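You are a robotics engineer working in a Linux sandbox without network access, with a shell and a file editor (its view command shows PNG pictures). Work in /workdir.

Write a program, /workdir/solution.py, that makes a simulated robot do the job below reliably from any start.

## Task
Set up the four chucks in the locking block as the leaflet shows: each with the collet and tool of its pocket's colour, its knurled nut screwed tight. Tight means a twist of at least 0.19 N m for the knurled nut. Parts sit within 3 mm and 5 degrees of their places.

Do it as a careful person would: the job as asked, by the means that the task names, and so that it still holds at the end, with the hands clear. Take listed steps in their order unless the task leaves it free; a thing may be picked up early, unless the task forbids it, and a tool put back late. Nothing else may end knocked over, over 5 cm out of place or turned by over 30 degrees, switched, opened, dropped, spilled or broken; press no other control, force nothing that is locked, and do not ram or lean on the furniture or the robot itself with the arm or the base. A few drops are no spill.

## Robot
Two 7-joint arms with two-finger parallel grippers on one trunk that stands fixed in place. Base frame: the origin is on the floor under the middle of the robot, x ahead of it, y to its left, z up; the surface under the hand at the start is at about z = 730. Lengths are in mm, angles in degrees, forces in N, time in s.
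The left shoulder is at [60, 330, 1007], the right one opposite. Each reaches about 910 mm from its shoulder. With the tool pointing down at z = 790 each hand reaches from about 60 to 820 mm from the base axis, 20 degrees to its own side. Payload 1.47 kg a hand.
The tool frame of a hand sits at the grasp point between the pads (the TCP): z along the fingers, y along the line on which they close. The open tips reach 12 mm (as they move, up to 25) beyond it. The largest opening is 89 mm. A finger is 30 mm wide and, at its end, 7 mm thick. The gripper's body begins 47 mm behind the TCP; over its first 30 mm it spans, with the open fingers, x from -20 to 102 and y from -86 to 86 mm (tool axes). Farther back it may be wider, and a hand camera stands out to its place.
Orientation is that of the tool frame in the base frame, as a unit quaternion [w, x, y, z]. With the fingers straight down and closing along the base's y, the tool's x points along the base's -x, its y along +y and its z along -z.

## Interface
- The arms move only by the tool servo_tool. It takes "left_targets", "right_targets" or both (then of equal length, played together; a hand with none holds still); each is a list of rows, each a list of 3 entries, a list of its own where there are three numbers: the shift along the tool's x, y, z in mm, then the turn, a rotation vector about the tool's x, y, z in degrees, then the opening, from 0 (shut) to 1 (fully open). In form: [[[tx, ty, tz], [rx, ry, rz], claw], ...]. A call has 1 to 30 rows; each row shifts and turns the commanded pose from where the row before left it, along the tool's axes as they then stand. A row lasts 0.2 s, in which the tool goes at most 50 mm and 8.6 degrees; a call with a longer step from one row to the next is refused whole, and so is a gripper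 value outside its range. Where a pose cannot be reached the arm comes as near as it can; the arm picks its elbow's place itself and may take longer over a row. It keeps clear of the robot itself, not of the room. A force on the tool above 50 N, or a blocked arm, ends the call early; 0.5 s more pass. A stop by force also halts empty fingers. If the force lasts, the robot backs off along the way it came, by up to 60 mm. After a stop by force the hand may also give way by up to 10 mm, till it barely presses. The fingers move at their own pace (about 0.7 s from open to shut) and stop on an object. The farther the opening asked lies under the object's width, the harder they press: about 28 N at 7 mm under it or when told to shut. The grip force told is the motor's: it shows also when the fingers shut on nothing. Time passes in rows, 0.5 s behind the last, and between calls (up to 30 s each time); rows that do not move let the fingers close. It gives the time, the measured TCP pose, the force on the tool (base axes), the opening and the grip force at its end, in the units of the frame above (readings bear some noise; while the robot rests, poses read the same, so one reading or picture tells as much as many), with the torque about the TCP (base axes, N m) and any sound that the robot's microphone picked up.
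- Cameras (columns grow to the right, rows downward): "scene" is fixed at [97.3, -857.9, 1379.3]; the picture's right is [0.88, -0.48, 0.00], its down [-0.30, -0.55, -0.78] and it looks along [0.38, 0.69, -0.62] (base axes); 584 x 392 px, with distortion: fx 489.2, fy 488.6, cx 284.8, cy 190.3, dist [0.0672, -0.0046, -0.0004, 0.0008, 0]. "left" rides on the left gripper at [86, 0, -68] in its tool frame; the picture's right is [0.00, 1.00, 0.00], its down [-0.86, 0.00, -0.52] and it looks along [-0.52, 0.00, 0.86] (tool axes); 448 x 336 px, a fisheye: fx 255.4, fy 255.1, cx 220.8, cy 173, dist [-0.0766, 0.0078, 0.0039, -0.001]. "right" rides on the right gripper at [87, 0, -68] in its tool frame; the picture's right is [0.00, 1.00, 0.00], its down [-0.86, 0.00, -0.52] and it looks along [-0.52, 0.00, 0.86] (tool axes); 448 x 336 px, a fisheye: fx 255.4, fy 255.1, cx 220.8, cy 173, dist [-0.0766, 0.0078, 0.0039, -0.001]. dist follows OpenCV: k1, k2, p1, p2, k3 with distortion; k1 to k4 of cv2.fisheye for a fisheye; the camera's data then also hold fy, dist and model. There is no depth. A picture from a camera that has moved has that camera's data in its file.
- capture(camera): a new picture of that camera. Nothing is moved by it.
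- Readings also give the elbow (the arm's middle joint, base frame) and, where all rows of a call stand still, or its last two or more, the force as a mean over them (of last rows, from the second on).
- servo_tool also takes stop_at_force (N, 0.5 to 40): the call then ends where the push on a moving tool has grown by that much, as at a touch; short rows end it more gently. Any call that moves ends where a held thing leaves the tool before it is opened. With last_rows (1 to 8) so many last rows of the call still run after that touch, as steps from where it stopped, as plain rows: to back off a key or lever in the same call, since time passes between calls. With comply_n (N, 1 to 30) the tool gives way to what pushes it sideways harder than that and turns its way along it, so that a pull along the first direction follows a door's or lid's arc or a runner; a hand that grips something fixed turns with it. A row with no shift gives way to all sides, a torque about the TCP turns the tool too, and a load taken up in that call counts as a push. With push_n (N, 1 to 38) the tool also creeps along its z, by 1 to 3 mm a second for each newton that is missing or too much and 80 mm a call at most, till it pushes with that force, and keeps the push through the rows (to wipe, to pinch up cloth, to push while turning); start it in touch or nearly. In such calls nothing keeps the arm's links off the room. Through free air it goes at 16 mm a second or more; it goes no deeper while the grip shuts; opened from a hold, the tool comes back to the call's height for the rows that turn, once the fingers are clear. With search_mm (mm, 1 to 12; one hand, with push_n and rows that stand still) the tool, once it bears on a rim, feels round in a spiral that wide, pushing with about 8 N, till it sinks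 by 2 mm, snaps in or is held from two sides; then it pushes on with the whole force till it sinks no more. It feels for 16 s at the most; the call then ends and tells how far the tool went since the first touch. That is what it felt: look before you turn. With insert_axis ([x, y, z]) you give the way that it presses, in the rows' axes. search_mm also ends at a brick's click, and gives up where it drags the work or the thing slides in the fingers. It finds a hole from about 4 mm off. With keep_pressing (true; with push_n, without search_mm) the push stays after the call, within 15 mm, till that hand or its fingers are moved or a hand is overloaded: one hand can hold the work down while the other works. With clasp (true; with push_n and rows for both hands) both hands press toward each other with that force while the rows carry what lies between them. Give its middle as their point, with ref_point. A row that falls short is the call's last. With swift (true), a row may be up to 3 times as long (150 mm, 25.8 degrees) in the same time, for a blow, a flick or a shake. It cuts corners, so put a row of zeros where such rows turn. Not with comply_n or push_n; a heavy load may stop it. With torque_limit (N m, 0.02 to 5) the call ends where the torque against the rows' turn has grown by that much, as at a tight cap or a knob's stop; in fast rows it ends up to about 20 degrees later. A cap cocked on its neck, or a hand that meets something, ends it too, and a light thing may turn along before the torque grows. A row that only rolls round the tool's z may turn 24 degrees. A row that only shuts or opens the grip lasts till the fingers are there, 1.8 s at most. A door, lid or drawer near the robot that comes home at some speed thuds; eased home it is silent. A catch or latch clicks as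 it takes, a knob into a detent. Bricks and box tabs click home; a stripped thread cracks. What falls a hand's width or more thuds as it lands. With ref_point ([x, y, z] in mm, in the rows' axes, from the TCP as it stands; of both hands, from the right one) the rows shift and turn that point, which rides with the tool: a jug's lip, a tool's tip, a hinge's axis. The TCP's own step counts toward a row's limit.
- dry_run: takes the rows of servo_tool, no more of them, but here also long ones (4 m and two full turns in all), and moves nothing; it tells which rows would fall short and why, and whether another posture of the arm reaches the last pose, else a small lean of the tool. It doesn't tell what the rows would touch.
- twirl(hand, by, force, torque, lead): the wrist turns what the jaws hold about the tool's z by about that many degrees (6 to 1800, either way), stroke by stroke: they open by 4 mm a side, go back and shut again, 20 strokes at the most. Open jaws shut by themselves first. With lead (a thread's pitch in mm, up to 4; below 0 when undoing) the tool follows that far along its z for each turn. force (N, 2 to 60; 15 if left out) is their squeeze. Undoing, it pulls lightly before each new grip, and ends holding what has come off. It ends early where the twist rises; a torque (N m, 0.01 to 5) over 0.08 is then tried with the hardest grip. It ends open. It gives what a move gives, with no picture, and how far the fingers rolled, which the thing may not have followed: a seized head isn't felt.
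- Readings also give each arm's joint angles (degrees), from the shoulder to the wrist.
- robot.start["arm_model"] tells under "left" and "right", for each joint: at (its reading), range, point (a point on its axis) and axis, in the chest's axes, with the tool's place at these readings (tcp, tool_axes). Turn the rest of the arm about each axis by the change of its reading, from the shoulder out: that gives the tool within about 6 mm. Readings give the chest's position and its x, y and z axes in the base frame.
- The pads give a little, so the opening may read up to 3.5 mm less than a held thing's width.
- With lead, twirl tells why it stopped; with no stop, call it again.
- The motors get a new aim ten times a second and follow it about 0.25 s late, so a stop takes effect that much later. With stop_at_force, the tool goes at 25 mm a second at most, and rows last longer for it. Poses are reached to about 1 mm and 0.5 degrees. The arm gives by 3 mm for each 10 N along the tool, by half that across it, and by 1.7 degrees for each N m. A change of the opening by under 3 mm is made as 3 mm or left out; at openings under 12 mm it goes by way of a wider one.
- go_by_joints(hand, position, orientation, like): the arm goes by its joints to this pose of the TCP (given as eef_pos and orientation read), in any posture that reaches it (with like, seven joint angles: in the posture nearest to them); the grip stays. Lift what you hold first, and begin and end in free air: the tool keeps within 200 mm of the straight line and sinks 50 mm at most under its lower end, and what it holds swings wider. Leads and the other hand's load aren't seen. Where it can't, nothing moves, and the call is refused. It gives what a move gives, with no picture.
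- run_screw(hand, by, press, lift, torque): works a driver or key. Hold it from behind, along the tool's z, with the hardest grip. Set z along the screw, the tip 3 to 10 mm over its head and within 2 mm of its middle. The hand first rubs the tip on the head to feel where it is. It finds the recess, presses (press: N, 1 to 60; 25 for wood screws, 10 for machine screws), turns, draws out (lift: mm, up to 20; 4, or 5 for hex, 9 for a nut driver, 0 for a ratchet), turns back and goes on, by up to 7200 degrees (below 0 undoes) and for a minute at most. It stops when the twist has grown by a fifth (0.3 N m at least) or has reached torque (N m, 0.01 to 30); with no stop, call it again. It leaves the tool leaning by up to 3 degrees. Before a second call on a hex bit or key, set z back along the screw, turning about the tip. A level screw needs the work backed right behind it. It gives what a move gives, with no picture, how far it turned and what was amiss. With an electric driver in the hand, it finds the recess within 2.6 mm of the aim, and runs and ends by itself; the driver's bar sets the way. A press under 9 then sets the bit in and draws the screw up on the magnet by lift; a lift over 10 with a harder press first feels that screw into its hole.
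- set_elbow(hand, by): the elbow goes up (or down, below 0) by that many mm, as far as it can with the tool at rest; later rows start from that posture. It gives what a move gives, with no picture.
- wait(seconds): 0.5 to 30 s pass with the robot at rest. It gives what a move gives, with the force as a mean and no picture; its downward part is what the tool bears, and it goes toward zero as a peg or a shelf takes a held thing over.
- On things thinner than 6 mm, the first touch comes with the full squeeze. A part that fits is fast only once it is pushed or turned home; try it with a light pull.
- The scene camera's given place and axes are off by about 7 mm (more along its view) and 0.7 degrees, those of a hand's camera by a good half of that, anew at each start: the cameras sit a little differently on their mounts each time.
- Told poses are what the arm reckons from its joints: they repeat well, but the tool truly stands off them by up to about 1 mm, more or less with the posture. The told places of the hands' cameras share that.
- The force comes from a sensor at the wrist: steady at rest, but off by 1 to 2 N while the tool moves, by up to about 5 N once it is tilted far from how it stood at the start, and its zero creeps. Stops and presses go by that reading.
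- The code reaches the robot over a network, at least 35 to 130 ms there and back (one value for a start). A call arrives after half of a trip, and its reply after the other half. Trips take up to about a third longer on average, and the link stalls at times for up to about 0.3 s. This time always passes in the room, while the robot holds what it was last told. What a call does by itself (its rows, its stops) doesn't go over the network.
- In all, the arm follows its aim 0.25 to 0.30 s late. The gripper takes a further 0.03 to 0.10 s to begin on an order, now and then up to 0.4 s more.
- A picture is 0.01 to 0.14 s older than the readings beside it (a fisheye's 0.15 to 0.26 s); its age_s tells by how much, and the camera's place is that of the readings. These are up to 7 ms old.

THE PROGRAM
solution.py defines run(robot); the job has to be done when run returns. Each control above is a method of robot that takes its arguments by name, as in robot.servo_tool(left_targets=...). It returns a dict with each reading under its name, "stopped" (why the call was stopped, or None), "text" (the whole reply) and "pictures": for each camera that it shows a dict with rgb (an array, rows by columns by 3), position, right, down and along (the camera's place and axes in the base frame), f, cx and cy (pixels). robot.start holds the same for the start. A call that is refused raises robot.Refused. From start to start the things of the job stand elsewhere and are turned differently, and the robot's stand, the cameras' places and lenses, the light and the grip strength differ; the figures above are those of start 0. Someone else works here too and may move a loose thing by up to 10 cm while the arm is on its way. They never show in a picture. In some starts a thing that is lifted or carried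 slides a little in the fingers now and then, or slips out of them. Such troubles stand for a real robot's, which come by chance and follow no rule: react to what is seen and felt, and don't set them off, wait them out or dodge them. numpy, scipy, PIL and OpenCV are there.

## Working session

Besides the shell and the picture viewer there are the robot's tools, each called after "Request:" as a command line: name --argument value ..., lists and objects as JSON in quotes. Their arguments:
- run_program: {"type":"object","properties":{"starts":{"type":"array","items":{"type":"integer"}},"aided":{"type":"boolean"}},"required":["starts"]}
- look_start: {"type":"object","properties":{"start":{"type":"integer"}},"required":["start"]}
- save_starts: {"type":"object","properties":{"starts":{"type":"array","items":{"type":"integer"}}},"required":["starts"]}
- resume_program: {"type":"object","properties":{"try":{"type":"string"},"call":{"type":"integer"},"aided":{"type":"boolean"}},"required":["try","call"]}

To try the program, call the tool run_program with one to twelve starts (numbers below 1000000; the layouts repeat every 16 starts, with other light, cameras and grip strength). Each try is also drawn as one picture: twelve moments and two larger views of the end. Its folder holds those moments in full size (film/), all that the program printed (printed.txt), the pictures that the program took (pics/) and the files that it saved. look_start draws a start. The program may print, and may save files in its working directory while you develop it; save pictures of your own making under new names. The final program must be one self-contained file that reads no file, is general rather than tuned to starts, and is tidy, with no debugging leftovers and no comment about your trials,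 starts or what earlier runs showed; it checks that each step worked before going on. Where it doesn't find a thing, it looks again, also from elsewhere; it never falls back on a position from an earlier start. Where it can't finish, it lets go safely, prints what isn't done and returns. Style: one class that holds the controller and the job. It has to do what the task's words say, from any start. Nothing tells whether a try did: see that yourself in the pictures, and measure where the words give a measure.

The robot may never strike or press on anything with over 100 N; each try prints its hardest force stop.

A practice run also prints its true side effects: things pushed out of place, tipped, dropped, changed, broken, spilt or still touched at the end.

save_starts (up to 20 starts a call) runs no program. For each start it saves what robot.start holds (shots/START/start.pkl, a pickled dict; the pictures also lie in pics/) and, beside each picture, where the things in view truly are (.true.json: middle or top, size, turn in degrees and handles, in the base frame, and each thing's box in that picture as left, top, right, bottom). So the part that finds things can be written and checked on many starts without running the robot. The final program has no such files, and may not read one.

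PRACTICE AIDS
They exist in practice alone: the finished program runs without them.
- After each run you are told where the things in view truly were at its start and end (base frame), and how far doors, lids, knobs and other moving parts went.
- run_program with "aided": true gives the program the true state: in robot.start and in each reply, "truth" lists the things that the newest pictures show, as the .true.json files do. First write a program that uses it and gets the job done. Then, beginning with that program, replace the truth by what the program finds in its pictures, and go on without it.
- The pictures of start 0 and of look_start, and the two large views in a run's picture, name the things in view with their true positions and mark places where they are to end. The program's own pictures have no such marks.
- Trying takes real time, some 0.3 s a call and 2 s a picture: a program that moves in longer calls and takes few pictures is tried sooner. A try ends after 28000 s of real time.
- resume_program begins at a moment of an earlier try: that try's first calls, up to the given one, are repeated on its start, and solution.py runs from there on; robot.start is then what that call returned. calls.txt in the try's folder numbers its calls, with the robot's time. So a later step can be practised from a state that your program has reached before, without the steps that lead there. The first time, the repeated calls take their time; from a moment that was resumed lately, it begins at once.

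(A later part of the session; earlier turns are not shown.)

```bash
cd /workdir; ls; ls src dev | head -100; wc -l src/*.py; cat dev/slip.txt
```

```text
__pycache__
dev
pics
runs
shots
solution.py
src
src_v1
src_v2
start0
dev:
__pycache__
after.txt
b1.py
b2.py
b3.py
b4.py
before.txt
c1.py
c2.py
c3.py
cal0.pkl
cal16.pkl
cam.py
det0.pkl
det1.pkl
det10.pkl
det11.pkl
det12.pkl
det13.pkl
det14.pkl
det15.pkl
det2.pkl
det3.pkl
det4.pkl
det5.pkl
det6.pkl
det7.pkl
det8.pkl
det9.pkl
ds.py
e1.py
e2.py
e3.py
e4.py
e5.py
e6.py
e7.py
e8.py
e9.py
ed.py
fit.py
g1.py
g2.py
h1.py
h2.py
h3.py
h4.py
holds.pkl
k1.py
kin.py
lint.py
m1.py
m2.py
mk.sh
mkck.py
mo.py
mont.py
n1.py
n2.py
n3.py
n4.py
n5.py
n6.py
n7.py
n8.py
o0.txt
o1.txt
odd.py
p.py
q1.py
q2.py
q3.py
q4.py
q5.py
q6.py
q7.py
q8.py
q9.py
rv.py
s1.py
s2.py
s3.py
s4.py
shape.py
sheet0.png
sheet1.png
sheet2.png
sheet3.png
slip.off
slip.txt
sol.py
t.png
t1.py
t2.png
t2.py
t3.py
t3b.py
t4.py
t5.py
   101 src/dev_tail.py
   110 src/s0_head.py
   208 src/s1_geom.py
   270 src/s2_see.py
   263 src/s3_fine.py
   217 src/s3_plan.py
   216 src/s4_class.py
   251 src/s5_move.py
   566 src/s6_job.py
  2202 total
{'chuck':0.35,'collet':0.25,'tool':0.45,'nut':0.2,'most':2,'seed':7}
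```

```bash
cd /workdir/src; cat s0_head.py s3_plan.py
```

```text
"""Set up four collet chucks in the locking block: chucks, collets, tools, then nuts.

Lengths are in mm and angles in degrees. A pose is a 4 x 4 matrix. Unless said otherwise it is given in
the site frame, whose origin lies on the board under the middle of the block, with y along the block.
A part's own frame has its origin at the end that goes in first, z along its axis and, for a chuck,
x through the two slots of its flange.
"""
from functools import lru_cache
from itertools import product
from types import SimpleNamespace as Record

import cv2
import numpy as np
from scipy import ndimage
from scipy.optimize import least_squares
from scipy.spatial.transform import Rotation

cv2.setNumThreads(1)

SIDES = {'left': 1, 'right': -1}
FULL_OPENING = 88.8
UP = np.array([0.0, 0.0, 1.0])

RED, YELLOW, GREEN, BLUE, BLACK, STEEL, TABLE, WOOD, WHITE, GREY, FLANK, UNKNOWN = range(12)
COLOURS = ('red', 'yellow', 'green', 'blue')

# The fixtures on the board: x range, y range, top, and what the top and the sides look like.
TABLE_TOP, BLOCK_TOP, STAND_TOP = -12.0, 54.0, 51.5
BOARD = (-190, 130, -400, 400, 0.0, WOOD, WOOD)
BLOCK = (-40, 40, -155, 155, BLOCK_TOP, GREY, FLANK)
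STAND = (-84, 69, 211, 364, STAND_TOP, WHITE, FLANK)
STRIP = (-163, -127, 137, 353, 7.5, WHITE, FLANK)
RACK = (24, 56, -371, -189, 24.0, WHITE, FLANK)
POCKETS = [(0.0, 112.5 - 75 * k) for k in range(4)]
RACK_HOLES = [(40.0, y) for y in (-305, -355, -255, -205)]
STAND_HOLES = list(product((-50.0, 35.0), (245.0, 330.0)))
STRIP_HOLES = [(-145.0, 155.0 + 60 * k) for k in range(4)]
KEYS = [(x - 3.8, x + 3.8, y - 7.3, y + 7.3, BLOCK_TOP + 5, BLACK, BLACK)
        for x in (-21.3, 21.3) for _, y in POCKETS]
CLAMPS = [(x - 13, x + 13, y - 13, y + 13, 10.0, BLACK, BLACK) for x in (-34, 34) for y in (-150, 150)]
FIXTURES = [BOARD, BLOCK, STAND, STRIP, RACK] + KEYS + CLAMPS
TABLE_EDGES = ((-240, -630), (500, 630))
LEAFLET = Record(width=420.0, length=304.0, lean=30.0)

# Outlines of the parts, round from the lower end: radius, height, and the look from there to the next.
OUTLINES = {
    ('chuck', None): ((0, 0, STEEL), (8.5, 0, STEEL), (16.2, 48.4, BLACK), (22.8, 48.6, BLACK), (22.9, 64.2, BLACK),
                      (16.1, 64.7, STEEL), (15.2, 92.5, STEEL), (12.8, 92.5, UNKNOWN), (9.8, 69, UNKNOWN),
                      (0, 69, UNKNOWN)),
    ('nut', None): ((16.5, 0, BLACK), (19.5, 0, BLACK), (20.7, 1.5, BLACK), (21, 17.1, BLACK), (18.2, 22.4, BLACK),
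                    (10.3, 22.4, BLACK), (11.8, 18.5, BLACK), (15.5, 12, BLACK), (16.5, 0, BLACK)),
    **{('collet', c): ((r, 0, STEEL), (9, 0, STEEL), (12.3, 22.8, c), (12.5, 30.2, c), (9.9, 30.2, c), (9.9, 34.4, c),
                       (r + 0.25, 33.8, UNKNOWN), (r, 0, UNKNOWN)) for c, r in enumerate((3, 4, 5, 6))},
    **{('tool', c): ((0, 0, STEEL), (r, 0, STEEL), (r, 36, c), (r, 52, STEEL), (r, end - point, STEEL), (0, end, STEEL))
       for c, r, end, point in ((RED, 3, 92, 2), (YELLOW, 4, 94, 1), (BLUE, 6, 82, 6))},
    ('tool', GREEN): ((0, 0, STEEL), (5, 0, STEEL), (5, 36, GREEN), (5, 52, BLACK), (5, 70, BLACK), (2, 71, BLACK),
                      (2, 78, BLACK), (0, 78, BLACK)),
}
SLOT_HALF_WIDTH, SLOT_FLOOR = 8.2, ((16.2, 48.4, BLACK), (16.1, 64.7, BLACK))

# How each material shows in a picture: the middle and the spread of its tints (see tints).
TINTS = (
    (RED, (-0.6, 0.63, -0.14), (0.35, 0.2, 0.08)), (YELLOW, (-0.35, 0.1, 0.6), (0.33, 0.045, 0.2)),
    (GREEN, (-0.62, -0.55, 0.2), (0.33, 0.17, 0.09)), (BLUE, (-0.6, -0.3, -0.63), (0.33, 0.1, 0.11)),
    (BLACK, (-1.4, -0.01, -0.06), (0.33, 0.03, 0.06)), (BLACK, (-1.3, -0.06, -0.17), (0.33, 0.025, 0.04)),
    (BLACK, (-0.92, -0.095, -0.235), (0.25, 0.022, 0.025)),
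    (STEEL, (-0.5, -0.01, -0.03), (0.18, 0.025, 0.04)), (STEEL, (-0.45, -0.057, -0.136), (0.27, 0.025, 0.04)),
    (STEEL, (-0.25, -0.1, -0.21), (0.36, 0.022, 0.03)), (STEEL, (-0.6, -0.17, -0.28), (0.28, 0.045, 0.05)),
    (TABLE, (-0.43, -0.28, -0.39), (0.12, 0.028, 0.025)), (TABLE, (-0.75, -0.24, -0.34), (0.2, 0.04, 0.04)),
    (WOOD, (-0.03, 0.0, 0.0), (0.14, 0.012, 0.025)), (WOOD, (-0.5, 0.012, 0.02), (0.22, 0.018, 0.03)),
    (WHITE, (0.2, -0.08, -0.176), (0.14, 0.014, 0.02)), (GREY, (0.1, -0.1, -0.227), (0.17, 0.014, 0.02)),
    (FLANK, (-0.45, -0.026, -0.073), (0.2, 0.022, 0.04)),
)
SHADES = np.array([-0.6, -0.35, -0.6, -0.6, -1.3, -0.6, -0.45, -0.1, 0.1, 0.0, -0.45, -0.45])
FULL_EVIDENCE = 25
# The shares of a part's contour that must have an edge on them for it to be still there, and to be newly found.
PRESENT_SHARE, SURE_SHARE = 0.28, 0.36
# Each part is sought by its most telling patch: the patch's height along the part's axis.
PATCH_HEIGHT = {'chuck': 56.0, 'collet': 29.0, 'tool': 44.0, 'nut': 11.0}
# For each kind, in the leaflet's order: how far it may swing in the fingers, the height of its lower end once seated,
# the push that it gets, and, counted from the seat, where a try begins, where it is home, where it can no longer
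# fall out, and where it may be let go.
KINDS = {
    'chuck': Record(swing=96, seat=6.0, push=10.0, mouth=9.0, home=2.5, caught=9.0, drop=0.0),
    'collet': Record(swing=24, seat=76.0, push=4.0, mouth=16.0, home=13.0, caught=13.0, drop=12.0),
    'tool': Record(swing=16, seat=76.0, push=4.0, mouth=36.5, home=22.0, caught=22.0, drop=8.0),
    'nut': Record(swing=24, seat=93.0, push=5.0, mouth=8.0, home=2.5, caught=2.5, drop=0.5),
}
# Where each kind may be held: the stretch for the pads, the heights to aim at, how far the fingertips reach past the
# aim, the height about which it then swings, a cost, and a further cost for a part that lies and would swing there.
HANDLES = {
    'chuck': (Record(zone=(66, 92), aims=(80, 85), depths=(3, 6, 11), pivot=82, cost=0, droop=80),
              Record(zone=(49, 64), aims=(56,), depths=(11, 16), pivot=56, cost=5, droop=0),
              Record(zone=(40, 48), aims=(29, 31, 33, 35, 37, 39), depths=(3, 6, 11), pivot=44, cost=60, droop=0)),
    'collet': (Record(zone=(24, 30), aims=(28.5, 32, 25), depths=(3, 6, 11), pivot=27, cost=0, droop=0),),
    'tool': (Record(zone=(46, 70), aims=(62,), depths=(3, 6, 11), pivot=66, cost=0, droop=0),
             Record(zone=(2, 36), aims=(38, 16), depths=(3, 6, 11), pivot=27, cost=25, droop=0)),
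    'nut': (Record(zone=(3, 17), aims=(14, 11), depths=(3, 6, 11), pivot=12, cost=0, droop=0),),
}
# Where a part that catches is tried next: shifts toward and across the camera, and a turn about its axis.
SHIFTED_TRIES = [(x, y, 0) for x, y in ((0, 0), (-1.5, 0), (1.5, 0), (0, 1.4), (0, -1.4), (-3, 0), (3, 0), (-1.7, 1.5),
                                        (1.7, -1.5), (-1.7, -1.5), (1.7, 1.5), (-4.5, 0), (4.5, 0))]
TURNED_TRIES = [(0, 0, turn) for turn in (0, 3, -3, 6, -6, 9, -9)]
THREAD_LEAD, NUT_TRAVEL, NUT_TWIST = 1.5, 5.0, 0.3
# The tool's height as each spell of turning begins, and the lowest at which the palm stays over the tools' tips.
TWIRL_HEIGHTS, TWIRL_FLOOR = (130, 127, 127, 127, 127, 127), 125
# The gripper's body, its camera and the wrist, as boxes in the tool frame.
BODY_BOXES = [((-20, -55, -80), (20, 55, -47)), ((66, -23, -95), (106, 23, -50)), ((-39, -60, -150), (39, 60, -77)),
              ((30, -14, -165), (98, 14, -92)), ((-46, -46, -290), (46, 46, -150))]
MAP_CORNER, MAP_SHAPE, MAP_CELL = np.array([-420, -760]), (500, 760), 2.0


# ---------------------------------------------------------------------------------------------- room and reach

def raised(frame, by):
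    return pose(UP * by) @ frame


def terrain(leaflet, parts, allowance=0):
    """Height maps of all that is on the table: bare, and widened for the fingers, the hand's body and the arm."""
    width = LEAFLET.width / 2 + 10 if leaflet is not None else 450
    leaflet = pose((150, 0, TABLE_TOP)) @ turned('y', LEAFLET.lean) if leaflet is None else leaflet
    clouds = [carried(leaflet, grid([-10, 0], np.arange(-width, width, 3), np.arange(0, LEAFLET.length, 3)))]
    cloud = np.vstack(clouds + [carried(part.pose, skin_of(part.model)) for part in parts])
    height = fixture_map() + np.float32(allowance)
    np.maximum.at(height, map_cells(cloud), cloud[:, 2])
    fine, wide, far = [cv2.dilate(height, cv2.getStructuringElement(shape, (size, size)))
                       for shape, size in ((cv2.MORPH_CROSS, 3), (cv2.MORPH_ELLIPSE, 11), (cv2.MORPH_RECT, 49))]
    return Record(bare=height, fine=fine, wide=wide, far=far)


def room_over(height, frames, points):
    """For each of many poses, how far the points that it carries stay over a height map."""
    placed = carried(frames.astype(np.float32), points.astype(np.float32))
    return (placed[..., 2] - height[map_cells(placed)]).min(-1)


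@lru_cache(None)
def finger_points(width):
    return np.vstack([box_skin(low, high, 5 if high[2] > finger_tip(width) - 10 else 8)
                      for low, high in finger_boxes(width)])


@lru_cache(None)
def body_points():
    return np.vstack([box_skin(low, high, 14 if high[2] > -100 else 24) for low, high in BODY_BOXES])


def hand_room(ground, frames, widths):
    """How far the hand could sink from each of many poses, at any of some openings."""
    fingers = np.vstack([finger_points(round(width)) for width in widths])
    return np.minimum(room_over(ground.fine, frames, fingers), room_over(ground.wide, frames, body_points()))


def letting_go(ground, width, seat, places, slack=0.0):
    """For many tool poses at a seat: what it costs to let go there, and how far short of them the hand must stay."""
    drop = np.maximum(1 - hand_room(ground, places, (width, width + 9)), 0)
    return np.where(drop <= seat.drop + slack, 1.5 * drop + seat.cost, np.inf), drop


def spare_seat(frame, drop=0.0, cost=0.0):
    return Record(pose=frame, pocket=None, final=False, keyed=False, drop=drop, cost=cost + abs(frame[1, 3]) / 100)


def turns_about_z(first=0.0):
    return np.array([turned('z', first + 15 * k) for k in range(24)])


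def turn_angles(frames, frame):
    """By how much each of many poses is turned against one."""
    return np.degrees(np.arccos(np.clip((np.sum(frames[:, :3, :3] * frame[:3, :3], (1, 2)) - 1) / 2, -1, 1)))


@lru_cache(None)
def grips(model):
    """The ways to hold a part, the best first, each with the hand's slant to the part's axis and its pose there."""
    skin, found = skin_of(model, 3.0), []
    for handle, slant in product(HANDLES[model[0]], range(-165, 181, 15)):
        width = width_of(model, *handle.zone)
        tip, boxes = finger_tip(width), [np.sort(box, 0) for box in finger_boxes(width + 1.5) + BODY_BOXES]
        # A long part that points at the camera shows little of how it lies in the fingers.
        base = handle.cost + abs(slant) / 3 + 12 * (slant % 180 in (30, 45, 60) and length_of(model) > 50)
        for aim, across, deep in product(handle.aims, (0, -6, 6, -11, 11), handle.depths):
            frame = pose(UP * aim) @ turned('y', 180 + slant) @ pose((-across, 0, deep - tip))
            x, _, z = carried(inverse(frame), np.outer(np.arange(*handle.zone) + 0.5, UP)).T
            held = np.mean((np.abs(x) < 14) & (z < tip - 1.5) & (z > tip - 38))
            points = carried(inverse(frame), skin)
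            struck = (((points > low - (2, 0, 2)) & (points < high + (2, 0, 2))).all(1).any() for low, high in boxes)
            if held >= 0.2 and not any(struck):
                cost = base + 15 * (1 - held) + abs(across) * (0.3 if slant == 0 else 0.1) + deep / 50
                found.append(Record(cost=cost + 0.5 * handle.aims.index(aim), slant=slant, frame=frame, width=width,
                                    pivot=handle.pivot * UP, droop=handle.droop))
    return sorted(found, key=lambda grip: grip.cost)


def arm_chain(model, joints):
    """For many postures: a point on each joint's axis, the axes, and the tool's pose, in the chest's frame."""
    turn, shift = np.tile(np.eye(3), (len(joints), 1, 1)), np.zeros((len(joints), 3))
    points, axes = [], []
    for axis, point, angles in zip(unit(model['axis']), np.array(model['point']), np.radians(joints - model['at']).T):
        points.append(turn @ point + shift)
        axes.append(turn @ axis)
        turn = turn @ Rotation.from_rotvec(angles[:, None] * axis).as_matrix()
        shift = points[-1] - turn @ point
    tools = np.tile(np.eye(4), (len(joints), 1, 1))
    tools[:, :3, :3], tools[:, :3, 3] = turn @ np.transpose(model['tool_axes']), turn @ np.array(model['tcp']) + shift
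    return np.stack(points, 1), np.stack(axes, 1), tools


def arm_postures(model, side, goals, joints=None, rounds=30):
    """Postures with the elbow up for many tool poses in the chest's frame, and whether each gets there."""
    tidy = joints is None
    if tidy:
        outward = goals[:, :3, 3] - 240 * goals[:, :3, 2] - model['point'][0]
        bearing, camera = [np.degrees(np.arctan2(v[:, 1], v[:, 0]))
                           for v in (outward, goals[:, :3, 0] * -goals[:, 2:3, 2] + goals[:, :3, 2] * goals[:, 2:3, 0])]
        joints = np.tile([0.0, 10, 0, 100, 0, 60, 0], (len(goals), 1))
        joints[:, 0], joints[:, 6] = -side * bearing, (side * ((camera - bearing + 180) % 360 - 180)).clip(-150, 150)
    low, high = np.transpose(model['range'])
    low, high = np.minimum(low + (8, 8, 8, 30, 8, 8, 12), joints), np.maximum(high - (8, 8, 8, 5, 8, 8, 12), joints)
    for left in range(rounds, 0, -1):
        points, axes, tools = arm_chain(model, joints)
        twist = Rotation.from_matrix(goals[:, :3, :3] @ tools[:, :3, :3].transpose(0, 2, 1)).as_rotvec()
        error = np.hstack([(goals - tools)[:, :3, 3] / 300, twist])[..., None]
        rates = np.concatenate([np.cross(axes, tools[:, None, :3, 3] - points) / 300, axes], 2)
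        wish = np.radians(joints * (0, 0, -0.5, 0, 0, 0, 0))[..., None] * (tidy and left > 8)
        jacobian = rates.transpose(0, 2, 1)
        step = (rates @ np.linalg.solve(jacobian @ rates + 1e-3 * np.eye(6), error - jacobian @ wish) + wish)[..., 0]
        step *= np.minimum(1, 0.4 / np.abs(step).max(1, keepdims=True).clip(1e-9))
        joints = (joints + np.degrees(step)).clip(low, high)
    return joints, np.linalg.norm(error[..., 0], axis=1) < 0.003


def strain(joints):
    """A cost for postures that leave the arm little freedom or take it across the trunk."""
    swing, _, twist, elbow, wrist, _, roll = joints.T
    return (np.maximum(np.abs(roll) - 100, 0) / 8 + np.abs(roll) / 90 + np.abs(wrist) / 30 + np.abs(twist) / 10
            + np.maximum(55 - elbow, 0) / 4 + np.maximum(elbow - 150, 0) / 4 + np.maximum(elbow - 165, 0) * 4
            + np.maximum(swing - 55, 0) / 2 + np.maximum(swing - 68, 0) * 4)


def grasp_costs(ground, grasps, width):
    """For many grasps: a cost for how little room the hand has there, infinite if it has none or comes from below."""
    cost, able = np.full(len(grasps), np.inf), (np.abs(grasps[:, 2, 1]) < 0.3) & (grasps[:, 2, 2] < -0.35)
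    if able.any():
        room = hand_room(ground, grasps[able], (width, width + 9))
        # Thin things are pinched with the fingertips right down on what they lie on.
        least = np.where((width < 15) & (grasps[able, 2, 2] < -0.98), -2.5, 1)
        cost[able] = np.where(room > least, 3 * np.maximum(2 - room, 0), np.inf)
    return cost


def grasp_turns(part):
    """Turns about a part's axis, beginning with the one at which the fingers close along a level line."""
    return turns_about_z(0 if is_standing(part) else np.degrees(np.arctan2(part.pose[2, 1], part.pose[2, 0])))


def ways_out(ground, part):
    """Level courses along and across a part: the shifts that are free on each, and how open a place it leads to."""
    level = (cv2.morphologyEx(ground.fine, cv2.MORPH_GRADIENT, None) < 3) & table_map()
    openness = sum(np.minimum(ndimage.distance_transform_edt(free) * MAP_CELL, enough)
                   for free, enough in ((level, 45), (ground.fine < 70, 90)))
    axis, core = part.pose[:3, 2], carried(part.pose, skin_of(part.model) * (0.6, 0.6, 1))
    for heading in range(0, 360, 90):
        frame = turned('z', heading + np.degrees(np.arctan2(axis[1], axis[0])))
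        shifts = np.arange(0, 91, 5)[:, None] * frame[:3, 0]
        cells = map_cells(core + shifts[:, None])
        gaps = (core[:, 2] - ground.bare[cells]).min(1)
        free = (gaps > gaps[0] - 3) & table_map()[cells].all(1)
        steps, rolls = np.sum(np.minimum.accumulate(free)) - 1, abs(axis[2]) < 0.9 and heading % 180 > 0
        if steps > 1:
            yield Record(frame=frame, ahead=frame[:3, 0], shifts=shifts[2:steps + 1:2], rolls=rolls,
                         way=min(5 * steps * (1 + rolls), 30), openness=openness[cells][min(steps, 6)].mean())


def rolling_strokes(ground, part, course):
    """Ways to roll a part along a course under the shut fingertips."""
    axis, length = part.pose[:3, 2], length_of(part.model)
    crests = np.array([carried(part.pose, z * UP) + width_of(part.model, z - 4, z + 4) / 2 * (UP - axis * axis[2])
                       for z in np.linspace(6, length - 6, 7)])
    crests = crests[crests[:, 2] > crests[:, 2].max() - 6]
    for crest, turn, lean in product(crests, range(0, 360, 90), (0, 6)):
        # The overlap is how far the rear edge of the fingertips lies behind the part's crest.
        rear, side = (7, 15) if turn % 180 else (15, 7)
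        overlaps, offsets = grid(np.arange(2 * rear - 8, -4, -1.5), (0, side - 3, 3 - side)).T
        tips = turned('y', lean) @ pose((rear, 0, 0), turn * UP) @ turned('y', 180) @ pose(-finger_tip(0) * UP)
        frames = np.tile(course.frame @ tips, (3, len(overlaps), 1, 1))
        frames[..., :3, 3] += crest - np.outer(overlaps, course.ahead) + np.outer(offsets, course.frame[:3, 1])
        frames[..., :3, 3] += np.outer((0, 0.5, 1), course.ahead)[:, None] * course.way
        free = np.flatnonzero((hand_room(ground, frames.reshape(-1, 4, 4), (0,)).reshape(3, -1) > 0.5).all(0))
        for k in free[:1]:
            aside = abs(axis @ (crest - crests.mean(0))) + abs(offsets[k])
            yield Record(cost=lean / 3 + aside / 8 - overlaps[k] / 2, grasp=raised(frames[0, k], 2.5),
                         last=frames[2, k], overlap=overlaps[k])


def pushing_strokes(ground, part, course):
    """Ways to push a part along a course with the shut fingertips."""
    skin = carried(part.pose, skin_of(part.model))
    rear = skin[skin @ course.ahead < (skin @ course.ahead).min() + 1.5].mean(0)
    rear[2] = max(skin[:, 2].min() + 1.5, rear[2] - 6)
    for turn, offset in product(range(0, 360, 90), (0, -1, 1)):
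        front, side = (7, 15) if turn % 180 else (15, 7)
        shifts = np.arange(-12, course.way + 1, 3)
        tips = pose((-front, offset * (side - 4), 0), turn * UP) @ turned('y', 180) @ pose(-finger_tip(0) * UP)
        frames = np.array([pose(rear + shift * course.ahead) @ course.frame @ tips for shift in shifts])
        last = np.sum(np.minimum.accumulate(hand_room(ground, frames, (0,))) > 0.5) - 1
        if last > 6:
            yield Record(cost=3 * abs(offset) - shifts[last] / 3, grasp=frames[0], last=frames[last])


def narrowest(width):
    """The least opening that the fingers may tell while they hold something of a width."""
    return 0.93 * width - 3.5


def squared(hold):
    """A part's pose in the tool frame once the pads have brought its axis into the plane between them."""
    grip = carried(hold, UP * np.dot(hold[:3, 2], 15 * UP - hold[:3, 3]))
    frame = pose_along((0, 0, 0), hold[:3, 2] * (1, 0, 1), hold[:3, 0])
    frame[:3, 3] = grip * (1, 0, 1) - frame[:3, 2] * np.dot(grip - hold[:3, 3], hold[:3, 2])
    return frame


def name_of(part):
    kind, colour = part.model
    return kind if colour is None else COLOURS[colour] + ' ' + kind
```

```bash
cd /workdir/src; sed -n 1,420p s6_job.py
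```

```text
    # ------------------------------------------------------------------------------------------ planning

    def reach_costs(self, hand, ground, goals):
        """For many tool poses: what it costs the arm to be there and to rise from there, infinite if it can't."""
        joints, reached = self.postures(hand, goals)
        reached &= self.arm_room(hand, ground, joints)[1] > 0
        if reached.any():
            reached[reached] = self.postures(hand, raised(goals[reached], 110), joints[reached])[1]
        return np.where(reached, strain(joints), np.inf)

    def taking_costs(self, ground, grasps, width):
        """For many grasps: what it costs to have the hand there, and the opening to come with."""
        askew, cost = np.abs(grasps[:, 2, 1]), grasp_costs(ground, grasps, width)
        if np.isinf(cost).all():
            return cost, None
        roomy = hand_room(ground, grasps, (width + 20,)) > 2
        crowded = room_over(ground.wide, grasps, finger_points(round(width + 9))) < 4
        return cost + 4 * ~roomy + 4 * crowded + 20 * askew + 12 * (1 + grasps[:, 2, 2]), width + np.where(roomy, 20, 9)

    def misgivings(self, hand, grasps):
        """For many grasps: a cost for being like one that has failed."""
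        cost = np.zeros(len(grasps))
        for failed in self.failures:
            near = np.linalg.norm((grasps - failed.grasp)[:, :3, 3], axis=1) < 30
            cost += near * (12 * (turn_angles(grasps, failed.grasp) < 35) + 4 * (hand == failed.hand))
        return cost

    def plan(self, part, seats, most_slant=105):
        """The best way to take a part to one of some seats, or None."""
        ground, reach, best = terrain(self.leaflet, self.others(part)), {}, Record(cost=np.inf)
        turns, apart = grasp_turns(part), np.subtract.outer(np.arange(24), np.arange(24))

        def reaching(key, goals):
            if key not in reach:
                reach[key] = self.reach_costs(key[0], ground, goals)
            return reach[key]

        for grip in grips(part.model):
            base = grip.cost + grip.droop * np.hypot(*part.pose[:2, 2])
            if base >= best.cost or abs(grip.slant) > most_slant or not seats:
                continue
            grasps = part.pose @ turns @ grip.frame
            taking, openings = self.taking_costs(ground, grasps, grip.width)
            for hand, (k, seat) in product(SIDES, enumerate(seats)) if np.isfinite(taking).any() else ():
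                cost = base + taking + reaching((hand, grip.slant), grasps) + self.misgivings(hand, grasps)
                cost += 3 * (hand in self.parked)
                if cost.min() + seat.cost >= best.cost:
                    continue
                places = seat.pose @ turns @ grip.frame
                giving = letting_go(ground, grip.width, seat, places)[0]
                if np.isfinite(giving).any():
                    cost = cost[:, None] + giving + reaching((hand, grip.slant, k), places)
                    cost += np.where(apart % 12 * seat.keyed, np.inf, np.abs((apart + 12) % 24 - 12) / 8)
                    i, j = np.unravel_index(cost.argmin(), cost.shape)
                    if cost[i, j] < best.cost:
                        best = Record(cost=cost[i, j], hand=hand, part=part, seat=seat, grip=grip, grasp=grasps[i],
                                      opening=openings[i])
        return best if np.isfinite(best.cost) else None

    def placing(self, seats):
        """The best of some seats for the held part as it now lies in the fingers, with its pose there, or None."""
        load, ground, best = self.load, self.ground(), Record(cost=np.inf)
        for seat in seats:
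            goals = seat.pose @ turns_about_z()[::12 if seat.keyed else 1]
            places = goals @ inverse(load.hold)
            cost, drop = letting_go(ground, load.grip.width, seat, places, slack=3.0)
            cost += self.reach_costs(load.hand, ground, places) + turn_angles(places, self.tool(load.hand)) / 120
            if cost.min() < best.cost:
                best = Record(cost=cost.min(), seat=seat, goal=goals[cost.argmin()], drop=drop[cost.argmin()])
        return best if np.isfinite(best.cost) else None

    def final_seats(self, part):
        """The places in the block that are ready for a part."""
        kind, colour = part.model
        return [Record(pose=pose((x, y, KINDS[kind].seat)), pocket=k, final=True, keyed=kind == 'chuck',
                       drop=KINDS[kind].drop, cost=0.0)
                for k, (x, y) in enumerate(POCKETS)
                if len(self.stacks[k]) == list(KINDS).index(kind) and colour in (None, k)]

    def free_spots(self, part):
        """Open places on the board, apart from where a part is."""
        height = terrain(self.leaflet, self.others(part)).far
        return [spot for spot in grid((-100, -135), (80, 0, -80, -160, -240, -320), [0])
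                if height[map_cells(spot)] < 1 and np.linalg.norm((spot - patch_of(part))[:2]) > 30]

    def standing_seats(self, part):
        """Free places where a part can be stood upright, to be taken anew."""
        kind, height = part.model[0], terrain(self.leaflet, self.others(part)).wide
        holes = {'chuck': [(x, y, STAND_TOP - 48.4, STAND_TOP) for x, y in STAND_HOLES]
                 + [(x, y, KINDS['chuck'].seat + 5, BLOCK_TOP + 5) for x, y in POCKETS],
                 'tool': [(*RACK_HOLES[part.model[1] or 0], 0, RACK[4])]}
        if kind not in holes:
            return [spare_seat(pose(spot)) for spot in self.free_spots(part)]
        return [spare_seat(pose(hole[:3]), 18.0 * (kind == 'chuck')) for hole in np.array(holes[kind], float)
                if height[map_cells(hole)] <= hole[3] + 1 and np.linalg.norm(hole[:3] - part.pose[:3, 3]) > 20]

    def lying_seats(self, part):
        """Open places where a part can be laid on its side; with its top toward the robot it is easiest to take."""
        radius, middle = width_of(part.model) / 2, UP * length_of(part.model) / 2
        return [spare_seat(pose(spot + radius * UP, yaw * UP) @ turned('y', 90) @ pose(-middle), 4.0, cost)
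                for spot in self.free_spots(part)[::-2] for yaw, cost in ((180, 0), (90, 8), (270, 8), (0, 16))]

    def inverted_seats(self, part):
        """Open places for a short part that stands on its head and has no room to be turned over where it is."""
        if part.pose[2, 2] > -0.7 or part.model[0] not in ('nut', 'collet') or patch_of(part)[0] < -90:
            return []
        return [spare_seat(pose(spot + length_of(part.model) * UP, (0, 180, 0))) for spot in self.free_spots(part)]

    def plan_for(self, part):
        """The best next move for a part: to its seat or to a spare place, or that of a part in its way."""
        finals = self.final_seats(part)
        direct = self.plan(part, finals, {'chuck': 60, 'nut': 15}.get(part.model[0], 105))
        if direct and (direct.cost < 45 or part.model[0] == 'tool'):
            return direct
        spares = self.standing_seats(part)
        while move := self.plan(part, spares):
            kept, part.pose = part.pose, move.seat.pose
            onward = self.plan(part, finals, 15)
            part.pose = kept
            if onward:
                return direct if direct and direct.cost < move.cost + 15 else move
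            spares = [seat for seat in spares if seat is not move.seat]
        if direct is None and not is_standing(part):
            direct = self.plan(part, self.lying_seats(part), 150) or self.plan(part, self.inverted_seats(part), 180)
        return direct or self.plan_clearing(part)

    def plan_clearing(self, part):
        """A move that takes a loose neighbour out of the way of a part, or None."""
        for other in sorted(self.others(part), key=lambda other: np.linalg.norm(patch_of(other) - patch_of(part))):
            if not other.seated and np.linalg.norm(patch_of(other) - patch_of(part)) < 90:
                spares = [seat for seat in self.standing_seats(other)
                          if np.linalg.norm(seat.pose[:3, 3] - patch_of(part)) > 100]
                if move := self.plan(other, spares):
                    return move
        return None

    def can_take(self, ground, part):
        """Whether a hand has room to grasp a part, and gets there."""
        frames, free = part.pose @ grasp_turns(part), []
        for grip in grips(part.model):
            if abs(grip.slant) <= 120:
                grasps = frames @ grip.frame
                free += list(grasps[np.isfinite(grasp_costs(ground, grasps, grip.width))])
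        free = np.array(free[::len(free) // 40 + 1])
        return len(free) > 0 and any(self.reach_costs(hand, ground, free).min() < 40 for hand in SIDES)

    def course_cost(self, ground, part, course):
        """A cost for how far a part must go on a course till it can be taken, and for going back on earlier nudges."""
        needed = next((shift @ course.ahead for shift in course.shifts
                       if self.can_take(ground, moved(part, pose(shift) @ part.pose))), 120)
        undone = sum(np.linalg.norm(spot - patch_of(part)) < 50 and ahead @ course.ahead < -0.5
                     for spot, ahead in self.nudges)
        return (needed - course.openness) / 2 + 20 * undone

    def plan_nudge(self, part):
        """The best stroke that moves a part which can't be taken as it lies, or None."""
        ground, best = terrain(self.leaflet, self.others(part)), Record(cost=np.inf)
        for course in ways_out(ground, part):
            found = list((rolling_strokes if course.rolls else pushing_strokes)(ground, part, course))
            base = self.course_cost(ground, part, course) if found else None
            for hand in SIDES if found else ():
                cost, firsts, lasts = map(np.array, zip(*[(each.cost, each.grasp, each.last) for each in found]))
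                cost += (self.reach_costs(hand, ground, firsts) + self.reach_costs(hand, ground, lasts)) / 4
                cost += base + self.misgivings(hand, firsts) / 6 + 3 * (hand in self.parked)
                if cost.min() < best.cost:
                    best = Record(**vars(found[cost.argmin()]), hand=hand, course=course)
                    best.cost = cost.min()
        return best if np.isfinite(best.cost) else None

    # ------------------------------------------------------------------------------------------ taking

    def roll(self, stroke):
        """Press the fingertips on a part and roll it under them, but not out from under them."""
        hand, first, ahead = stroke.hand, stroke.grasp, stroke.course.ahead
        self.lower(hand, pose(-6 * ahead) @ first, 3.0, 0.8)
        start = self.tool(hand)
        overlap = stroke.overlap + (first - start)[:3, 3] @ ahead
        length = min(1.6 * max(overlap - 0.7, 1.6), stroke.course.way)
        shifts = np.linspace(-16, length + 4, 30).clip(0, length)
        self.follow(hand, [pose(shift * ahead) @ start for shift in shifts], push_n=6.0)

    def nudge(self, part):
        """Roll or push a part a little way with the shut fingertips."""
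        stroke = self.plan_nudge(part)
        if stroke is None:
            raise RuntimeError('no hand can get at the %s' % name_of(part))
        hand, first = stroke.hand, stroke.grasp
        self.failures.append(stroke)
        self.nudges.append((patch_of(part), stroke.course.ahead))
        above = max(25 - hand_room(self.ground(), first[None], (0,))[0], 30)
        self.set_fingers(hand, 0.0)
        self.travel(hand, raised(first, above + 40))
        self.line_up(hand, raised(first, above), 0.8)
        touched = self.lower(hand, first, 5.0, 3.0)
        if stroke.course.rolls:
            self.roll(stroke)
        elif not touched:
            self.line_up(hand, first, 1.5)
            self.lower(hand, stroke.last, 8.0, 2.0)
            self.lower(hand, pose(-3 * stroke.course.ahead) @ self.tool(hand))
        self.log('nudge', part, hand, stroke.cost, stroke.course.rolls, touched, first[:3, 3], first[:3, 0], stroke.course.ahead, (stroke.last - first)[:3, 3], (self.tool(hand) - first)[:3, 3])
        self.require_free(self.glide(hand, raised(self.tool(hand), above + 40), 10.0))

    def track(self, part, hand):
        """Put a part's pose right by a look from where the hand is, and give the change; raises if it isn't there."""
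        view = self.read(self.snap(hand))
        stage(view, self.others(part))
        slack = np.array((1, 1, 0.1, 0, 0, 1) if is_standing(part) else (1, 1, 0.5, 1, 1, 1))
        near, far = polish(part, [view], slack, reaches=(2, 2)), polish(part, [view], 2 * slack, reaches=(6, 4, 3, 2))
        fit, share = far if far[1] > near[1] + 0.12 else near
        score, sight = support(fit, [view])
        self.log('track', part, fit, share, score, sight)
        if share < PRESENT_SHARE and score <= 0.5 * sight:
            raise RuntimeError('the %s is no longer where it was' % name_of(part))
        change, part.pose = fit.pose @ inverse(part.pose), fit.pose
        return change

    def take(self, move):
        """Pick a part up, and check that it is in the fingers."""
        hand, part, grasp = move.hand, move.part, move.grasp
        width, ground = move.grip.width, self.ground()
        above = max(18 - hand_room(ground, grasp[None], (move.opening,))[0], 20)
        self.set_fingers(hand, move.opening)
        self.travel(hand, raised(grasp, max(above, top_of(part) + 40 - grasp[2, 3])))
        grasp = self.track(part, hand) @ grasp
        self.line_up(hand, raised(grasp, self.tool(hand)[2, 3] - grasp[2, 3]), 0.8)
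        touched = self.lower(hand, grasp, 4.0, 5.0)
        grasp = self.track(part, hand) @ grasp
        if touched and self.tool(hand)[2, 3] > grasp[2, 3] + 3:
            raise RuntimeError('the fingers met something over the %s' % name_of(part))
        if not touched:
            self.line_up(hand, grasp, 0.8)
            if width < 15 and not is_standing(part):
                self.lower(hand, raised(grasp, -3), 2.5, 0.5)
        self.set_fingers(hand, 0.0)
        self.log('shut', part)
        if not narrowest(width) < self.width(hand) < width + 3:
            self.set_fingers(hand, move.opening)
            raise RuntimeError('the fingers did not close on the %s' % name_of(part))
        self.load = Record(hand=hand, part=part, grip=move.grip, hold=squared(inverse(self.tool(hand)) @ part.pose))
        rise = 12 - room_over(self.ground().wide, part.pose[None], skin_of(part.model, 4.0))[0]
        # A part that is taken from the side may swing down as it rises.
        rise += move.grip.pivot[2] * (1 - abs(part.pose[2, 2]))
        self.require_free(self.glide(hand, raised(self.tool(hand), max(rise, 25)), 10.0))
        self.check_load()

    def holds_load(self):
        return narrowest(self.load.grip.width) < self.width(self.load.hand)

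    def check_load(self):
        """Put the pose of the held part right by a new view; gives that view and whether the part has slid far."""
        load = self.load
        view = self.read(self.snap(load.hand))
        if not self.holds_load():
            raise RuntimeError('the %s has left the fingers' % name_of(load.part))
        stage(view, self.others(load.part))
        load.part.pose = view.tool @ load.hold
        fit = with_slots(fit_in_hand(load.part, load.grip.pivot, view), [view], trust=0.8)
        self.log('hold', load.part, fit, polish(fit, [view], np.full(6, 0.01), reaches=(2,))[1])
        slid = part_gap(fit, load.part) > 4 or np.linalg.norm(turn_between(fit.pose, load.part.pose)) > 12
        load.part.pose, load.hold = fit.pose, inverse(view.tool) @ fit.pose
        return view, slid

    # ------------------------------------------------------------------------------------------ placing

    def seat_shift(self, seat, view):
        """By how much a view shows a seat to lie off where the arm reckons it to be."""
        if seat.final and self.stacks[seat.pocket]:
            base = self.stacks[seat.pocket][:2][-1]
            stage(view, self.others(base))
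            return (polish(base, [view], (1, 1, 0, 0, 0, 0), reaches=(3, 2, 1.5))[0].pose - base.pose)[:3, 3]
        stage(view, self.parts)
        contour = fixture_contour()
        rows, columns, _ = pixels_in_sight(view, contour[:, :3])
        shown = view.depth[rows, columns] > np.linalg.norm(contour[:, :3] - view.eye[:3, 3], axis=1) - 8
        near = np.linalg.norm((contour[:, :3] - seat.pose[:3, 3])[:, :2], axis=1) < 100
        points, *edges = matched_edges(view, contour[shown & near], 3)
        shift = least_squares(lambda shift: np.append(edge_misses(view, points + (*shift, 0), *edges), shift),
                              np.zeros(2), loss='cauchy', f_scale=0.6).x
        return np.append(shift, 0)

    def hover(self, seats):
        """Carry the held part over the best of some seats; gives the placing, put right by a look from there."""
        load = self.load
        for _ in range(3):
            place = self.placing(seats)
            if place is None:
                raise RuntimeError('the hand cannot place the %s as it holds it' % name_of(load.part))
            place.above = 12 - room_over(self.ground().wide, place.goal[None], skin_of(load.part.model, 4.0))[0]
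            self.travel(load.hand, raised(place.goal, place.above) @ inverse(load.hold))
            view, slid = self.check_load()
            if not slid:
                shift = self.seat_shift(place.seat, view)
                self.log('shift', load.part, shift)
                place.goal = pose(shift) @ place.goal
                return place
        raise RuntimeError('the %s keeps sliding in the fingers' % name_of(load.part))

    def insert(self, place):
        """Lower the held part into its seat, trying round about where it catches; gives how far short it stays."""
        load = self.load
        hand, kind = load.hand, KINDS[load.part.model[0]]

        def tool_at(goal, height):
            return raised(goal, height) @ inverse(load.hold)

        def shortfall():
            return (self.tool(hand) @ load.hold - place.goal)[2, 3]

        mouth = kind.mouth if place.seat.final else place.above - 9
        self.line_up(hand, tool_at(place.goal, place.above), 0.8)
        if self.lower(hand, tool_at(place.goal, mouth), kind.push, 4.0):
            if place.seat.keyed or shortfall() > mouth + 20:
                return shortfall()
            mouth = shortfall() + 3
        across = unit(self.tool(hand)[:3, 1] * (1, 1, 0))
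        tries = TURNED_TRIES if place.seat.keyed else SHIFTED_TRIES
        for x, y, turn in tries if place.seat.final or mouth > 15 else tries[:1]:
            goal = pose(x * np.cross(across, -UP) + y * across) @ place.goal @ turned('z', turn)
            if shortfall() < mouth - 1:
                self.require_free(self.glide(hand, raised(self.tool(hand), mouth - shortfall())))
            self.line_up(hand, tool_at(goal, mouth))
            self.lower(hand, tool_at(goal, place.drop or -3), kind.push, 1.5)
            self.call('wait', seconds=0.5)
            self.log('down', load.part, (x, y, turn), shortfall())
            if shortfall() > self.leeway(place, kind.home) and not (x or y or turn) and self.check_load()[1]:
                break
            if shortfall() < self.leeway(place, kind.home) or not self.holds_load():
                break
        return shortfall()

    @staticmethod
    def leeway(place, limit):
        """How far short of a seat a part may stay."""
        if place.seat.final:
            return max(limit, place.drop + 2)
        return max(min(limit, place.above - 20), place.drop + 5)

    def put(self, seats):
        """Bring the held part to one of some seats and let it go there; gives that seat."""
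        hand, part = self.load.hand, self.load.part
        for _ in range(2):
            place = self.hover(seats)
            short = self.insert(place)
            askew = angle_between((self.tool(hand) @ self.load.hold)[:3, 2], place.goal[:3, 2])
            if short < self.leeway(place, KINDS[part.model[0]].caught) and askew < 12 and self.holds_load():
                self.let_go()
                part.pose = place.goal
                return place.seat
            self.require_free(self.glide(hand, raised(self.tool(hand), max(place.above - short, 15)), 10.0))
            self.check_load()
        raise RuntimeError('the %s does not go into its place' % name_of(part))

    def let_go(self):
        load, self.load = self.load, None
        load.part.pose = self.tool(load.hand) @ load.hold
        self.set_fingers(load.hand, load.grip.width + 9)

    def withdraw(self, hand):
        """Raise a hand till it is clear of all under it."""
        rise = 15 - hand_room(self.ground(), self.tool(hand)[None], (0, self.width(hand)))[0]
        if rise > 0:
            self.require_free(self.glide(hand, raised(self.tool(hand), max(rise, 30)), 10.0))

    def sits_right(self, part, hand):
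        """Whether a look from where the hand is shows a part at the place and height where it should be."""
        view = self.read(self.snap(hand))
        stage(view, self.others(part))
        fit, share = polish(part, [view], (0.4, 0.4, 3, 1, 1, 1), reaches=(6, 4, 3, 2))
        score, sight = support(fit, [view])
        self.log('check', part, fit, share, score, sight)
        return part_gap(fit, part) < 3.2 and share > PRESENT_SHARE and sight > 50 and score > 0.05 * sight

    def stack_up(self, part, seat):
        part.pose, part.seated = seat.pose, True
        self.stacks[seat.pocket].append(part)

    def tighten(self, pocket):
        """Screw a nut down till its twist is reached, and see that it has gone down."""
        nut, ground = self.stacks[pocket][-1], self.ground()
        goals = pose((*POCKETS[pocket], TWIRL_HEIGHTS[0])) @ turns_about_z() @ turned('y', 180)
        costs = {hand: self.reach_costs(hand, ground, goals) + self.misgivings(hand, goals) + 5 * (hand in self.parked)
                 + turn_angles(goals, self.tool(hand)) / 60 for hand in SIDES}
        hand = min(costs, key=lambda hand: costs[hand].min())
        goal = goals[costs[hand].argmin()]
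        self.failures.append(Record(hand=hand, grasp=goal))
        self.set_fingers(hand, width_of(nut.model) + 16)
        self.travel(hand, raised(goal, 80))
        shift = pose(self.seat_shift(Record(final=True, pocket=pocket), self.read(self.snap(hand))))
        goal = shift @ goal
        self.line_up(hand, raised(goal, 80), 0.8)
        if self.lower(hand, goal, 5.0, 5.0):
            raise RuntimeError('the fingers met something over the nut')
        for height in TWIRL_HEIGHTS:
            self.line_up(hand, raised(goal, height - goal[2, 3]) @ turned('z', turn_between(goal, self.tool(hand))[2]))
            reply = self.call('twirl', hand=hand, by=360 * (height - TWIRL_FLOOR) / THREAD_LEAD, force=20,
                              torque=NUT_TWIST, lead=THREAD_LEAD)
            self.log('twirl', nut, reply['stopped'], reply.get('fingers rolled'), self.tool(hand)[2, 3])
            self.opening[hand] = self.width(hand)
            if reply['stopped']:
                break
        nut.pose = shift @ pose((*POCKETS[pocket], KINDS['nut'].seat - NUT_TRAVEL))
        self.withdraw(hand)
        self.tight[pocket] = self.sits_right(nut, hand) and 'rose to the torque' in str(reply['stopped'])

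    # ------------------------------------------------------------------------------------------ the job

    def search(self, point=None):
        """Look for the missing parts: first round a point where one was lost, then over the whole table."""
        views = []
        if point is not None:
            views = self.close_views(np.append(point[:2], 50), 4)
            self.review(views)
        for turn, hand in product((0, 90, -90), sorted(SIDES, key=lambda hand: hand in self.parked)):
            if self.missing():
                views += [self.read(view) for view in self.table_views(hand, turn)]
                self.review(views)

    def inspect(self, part):
```

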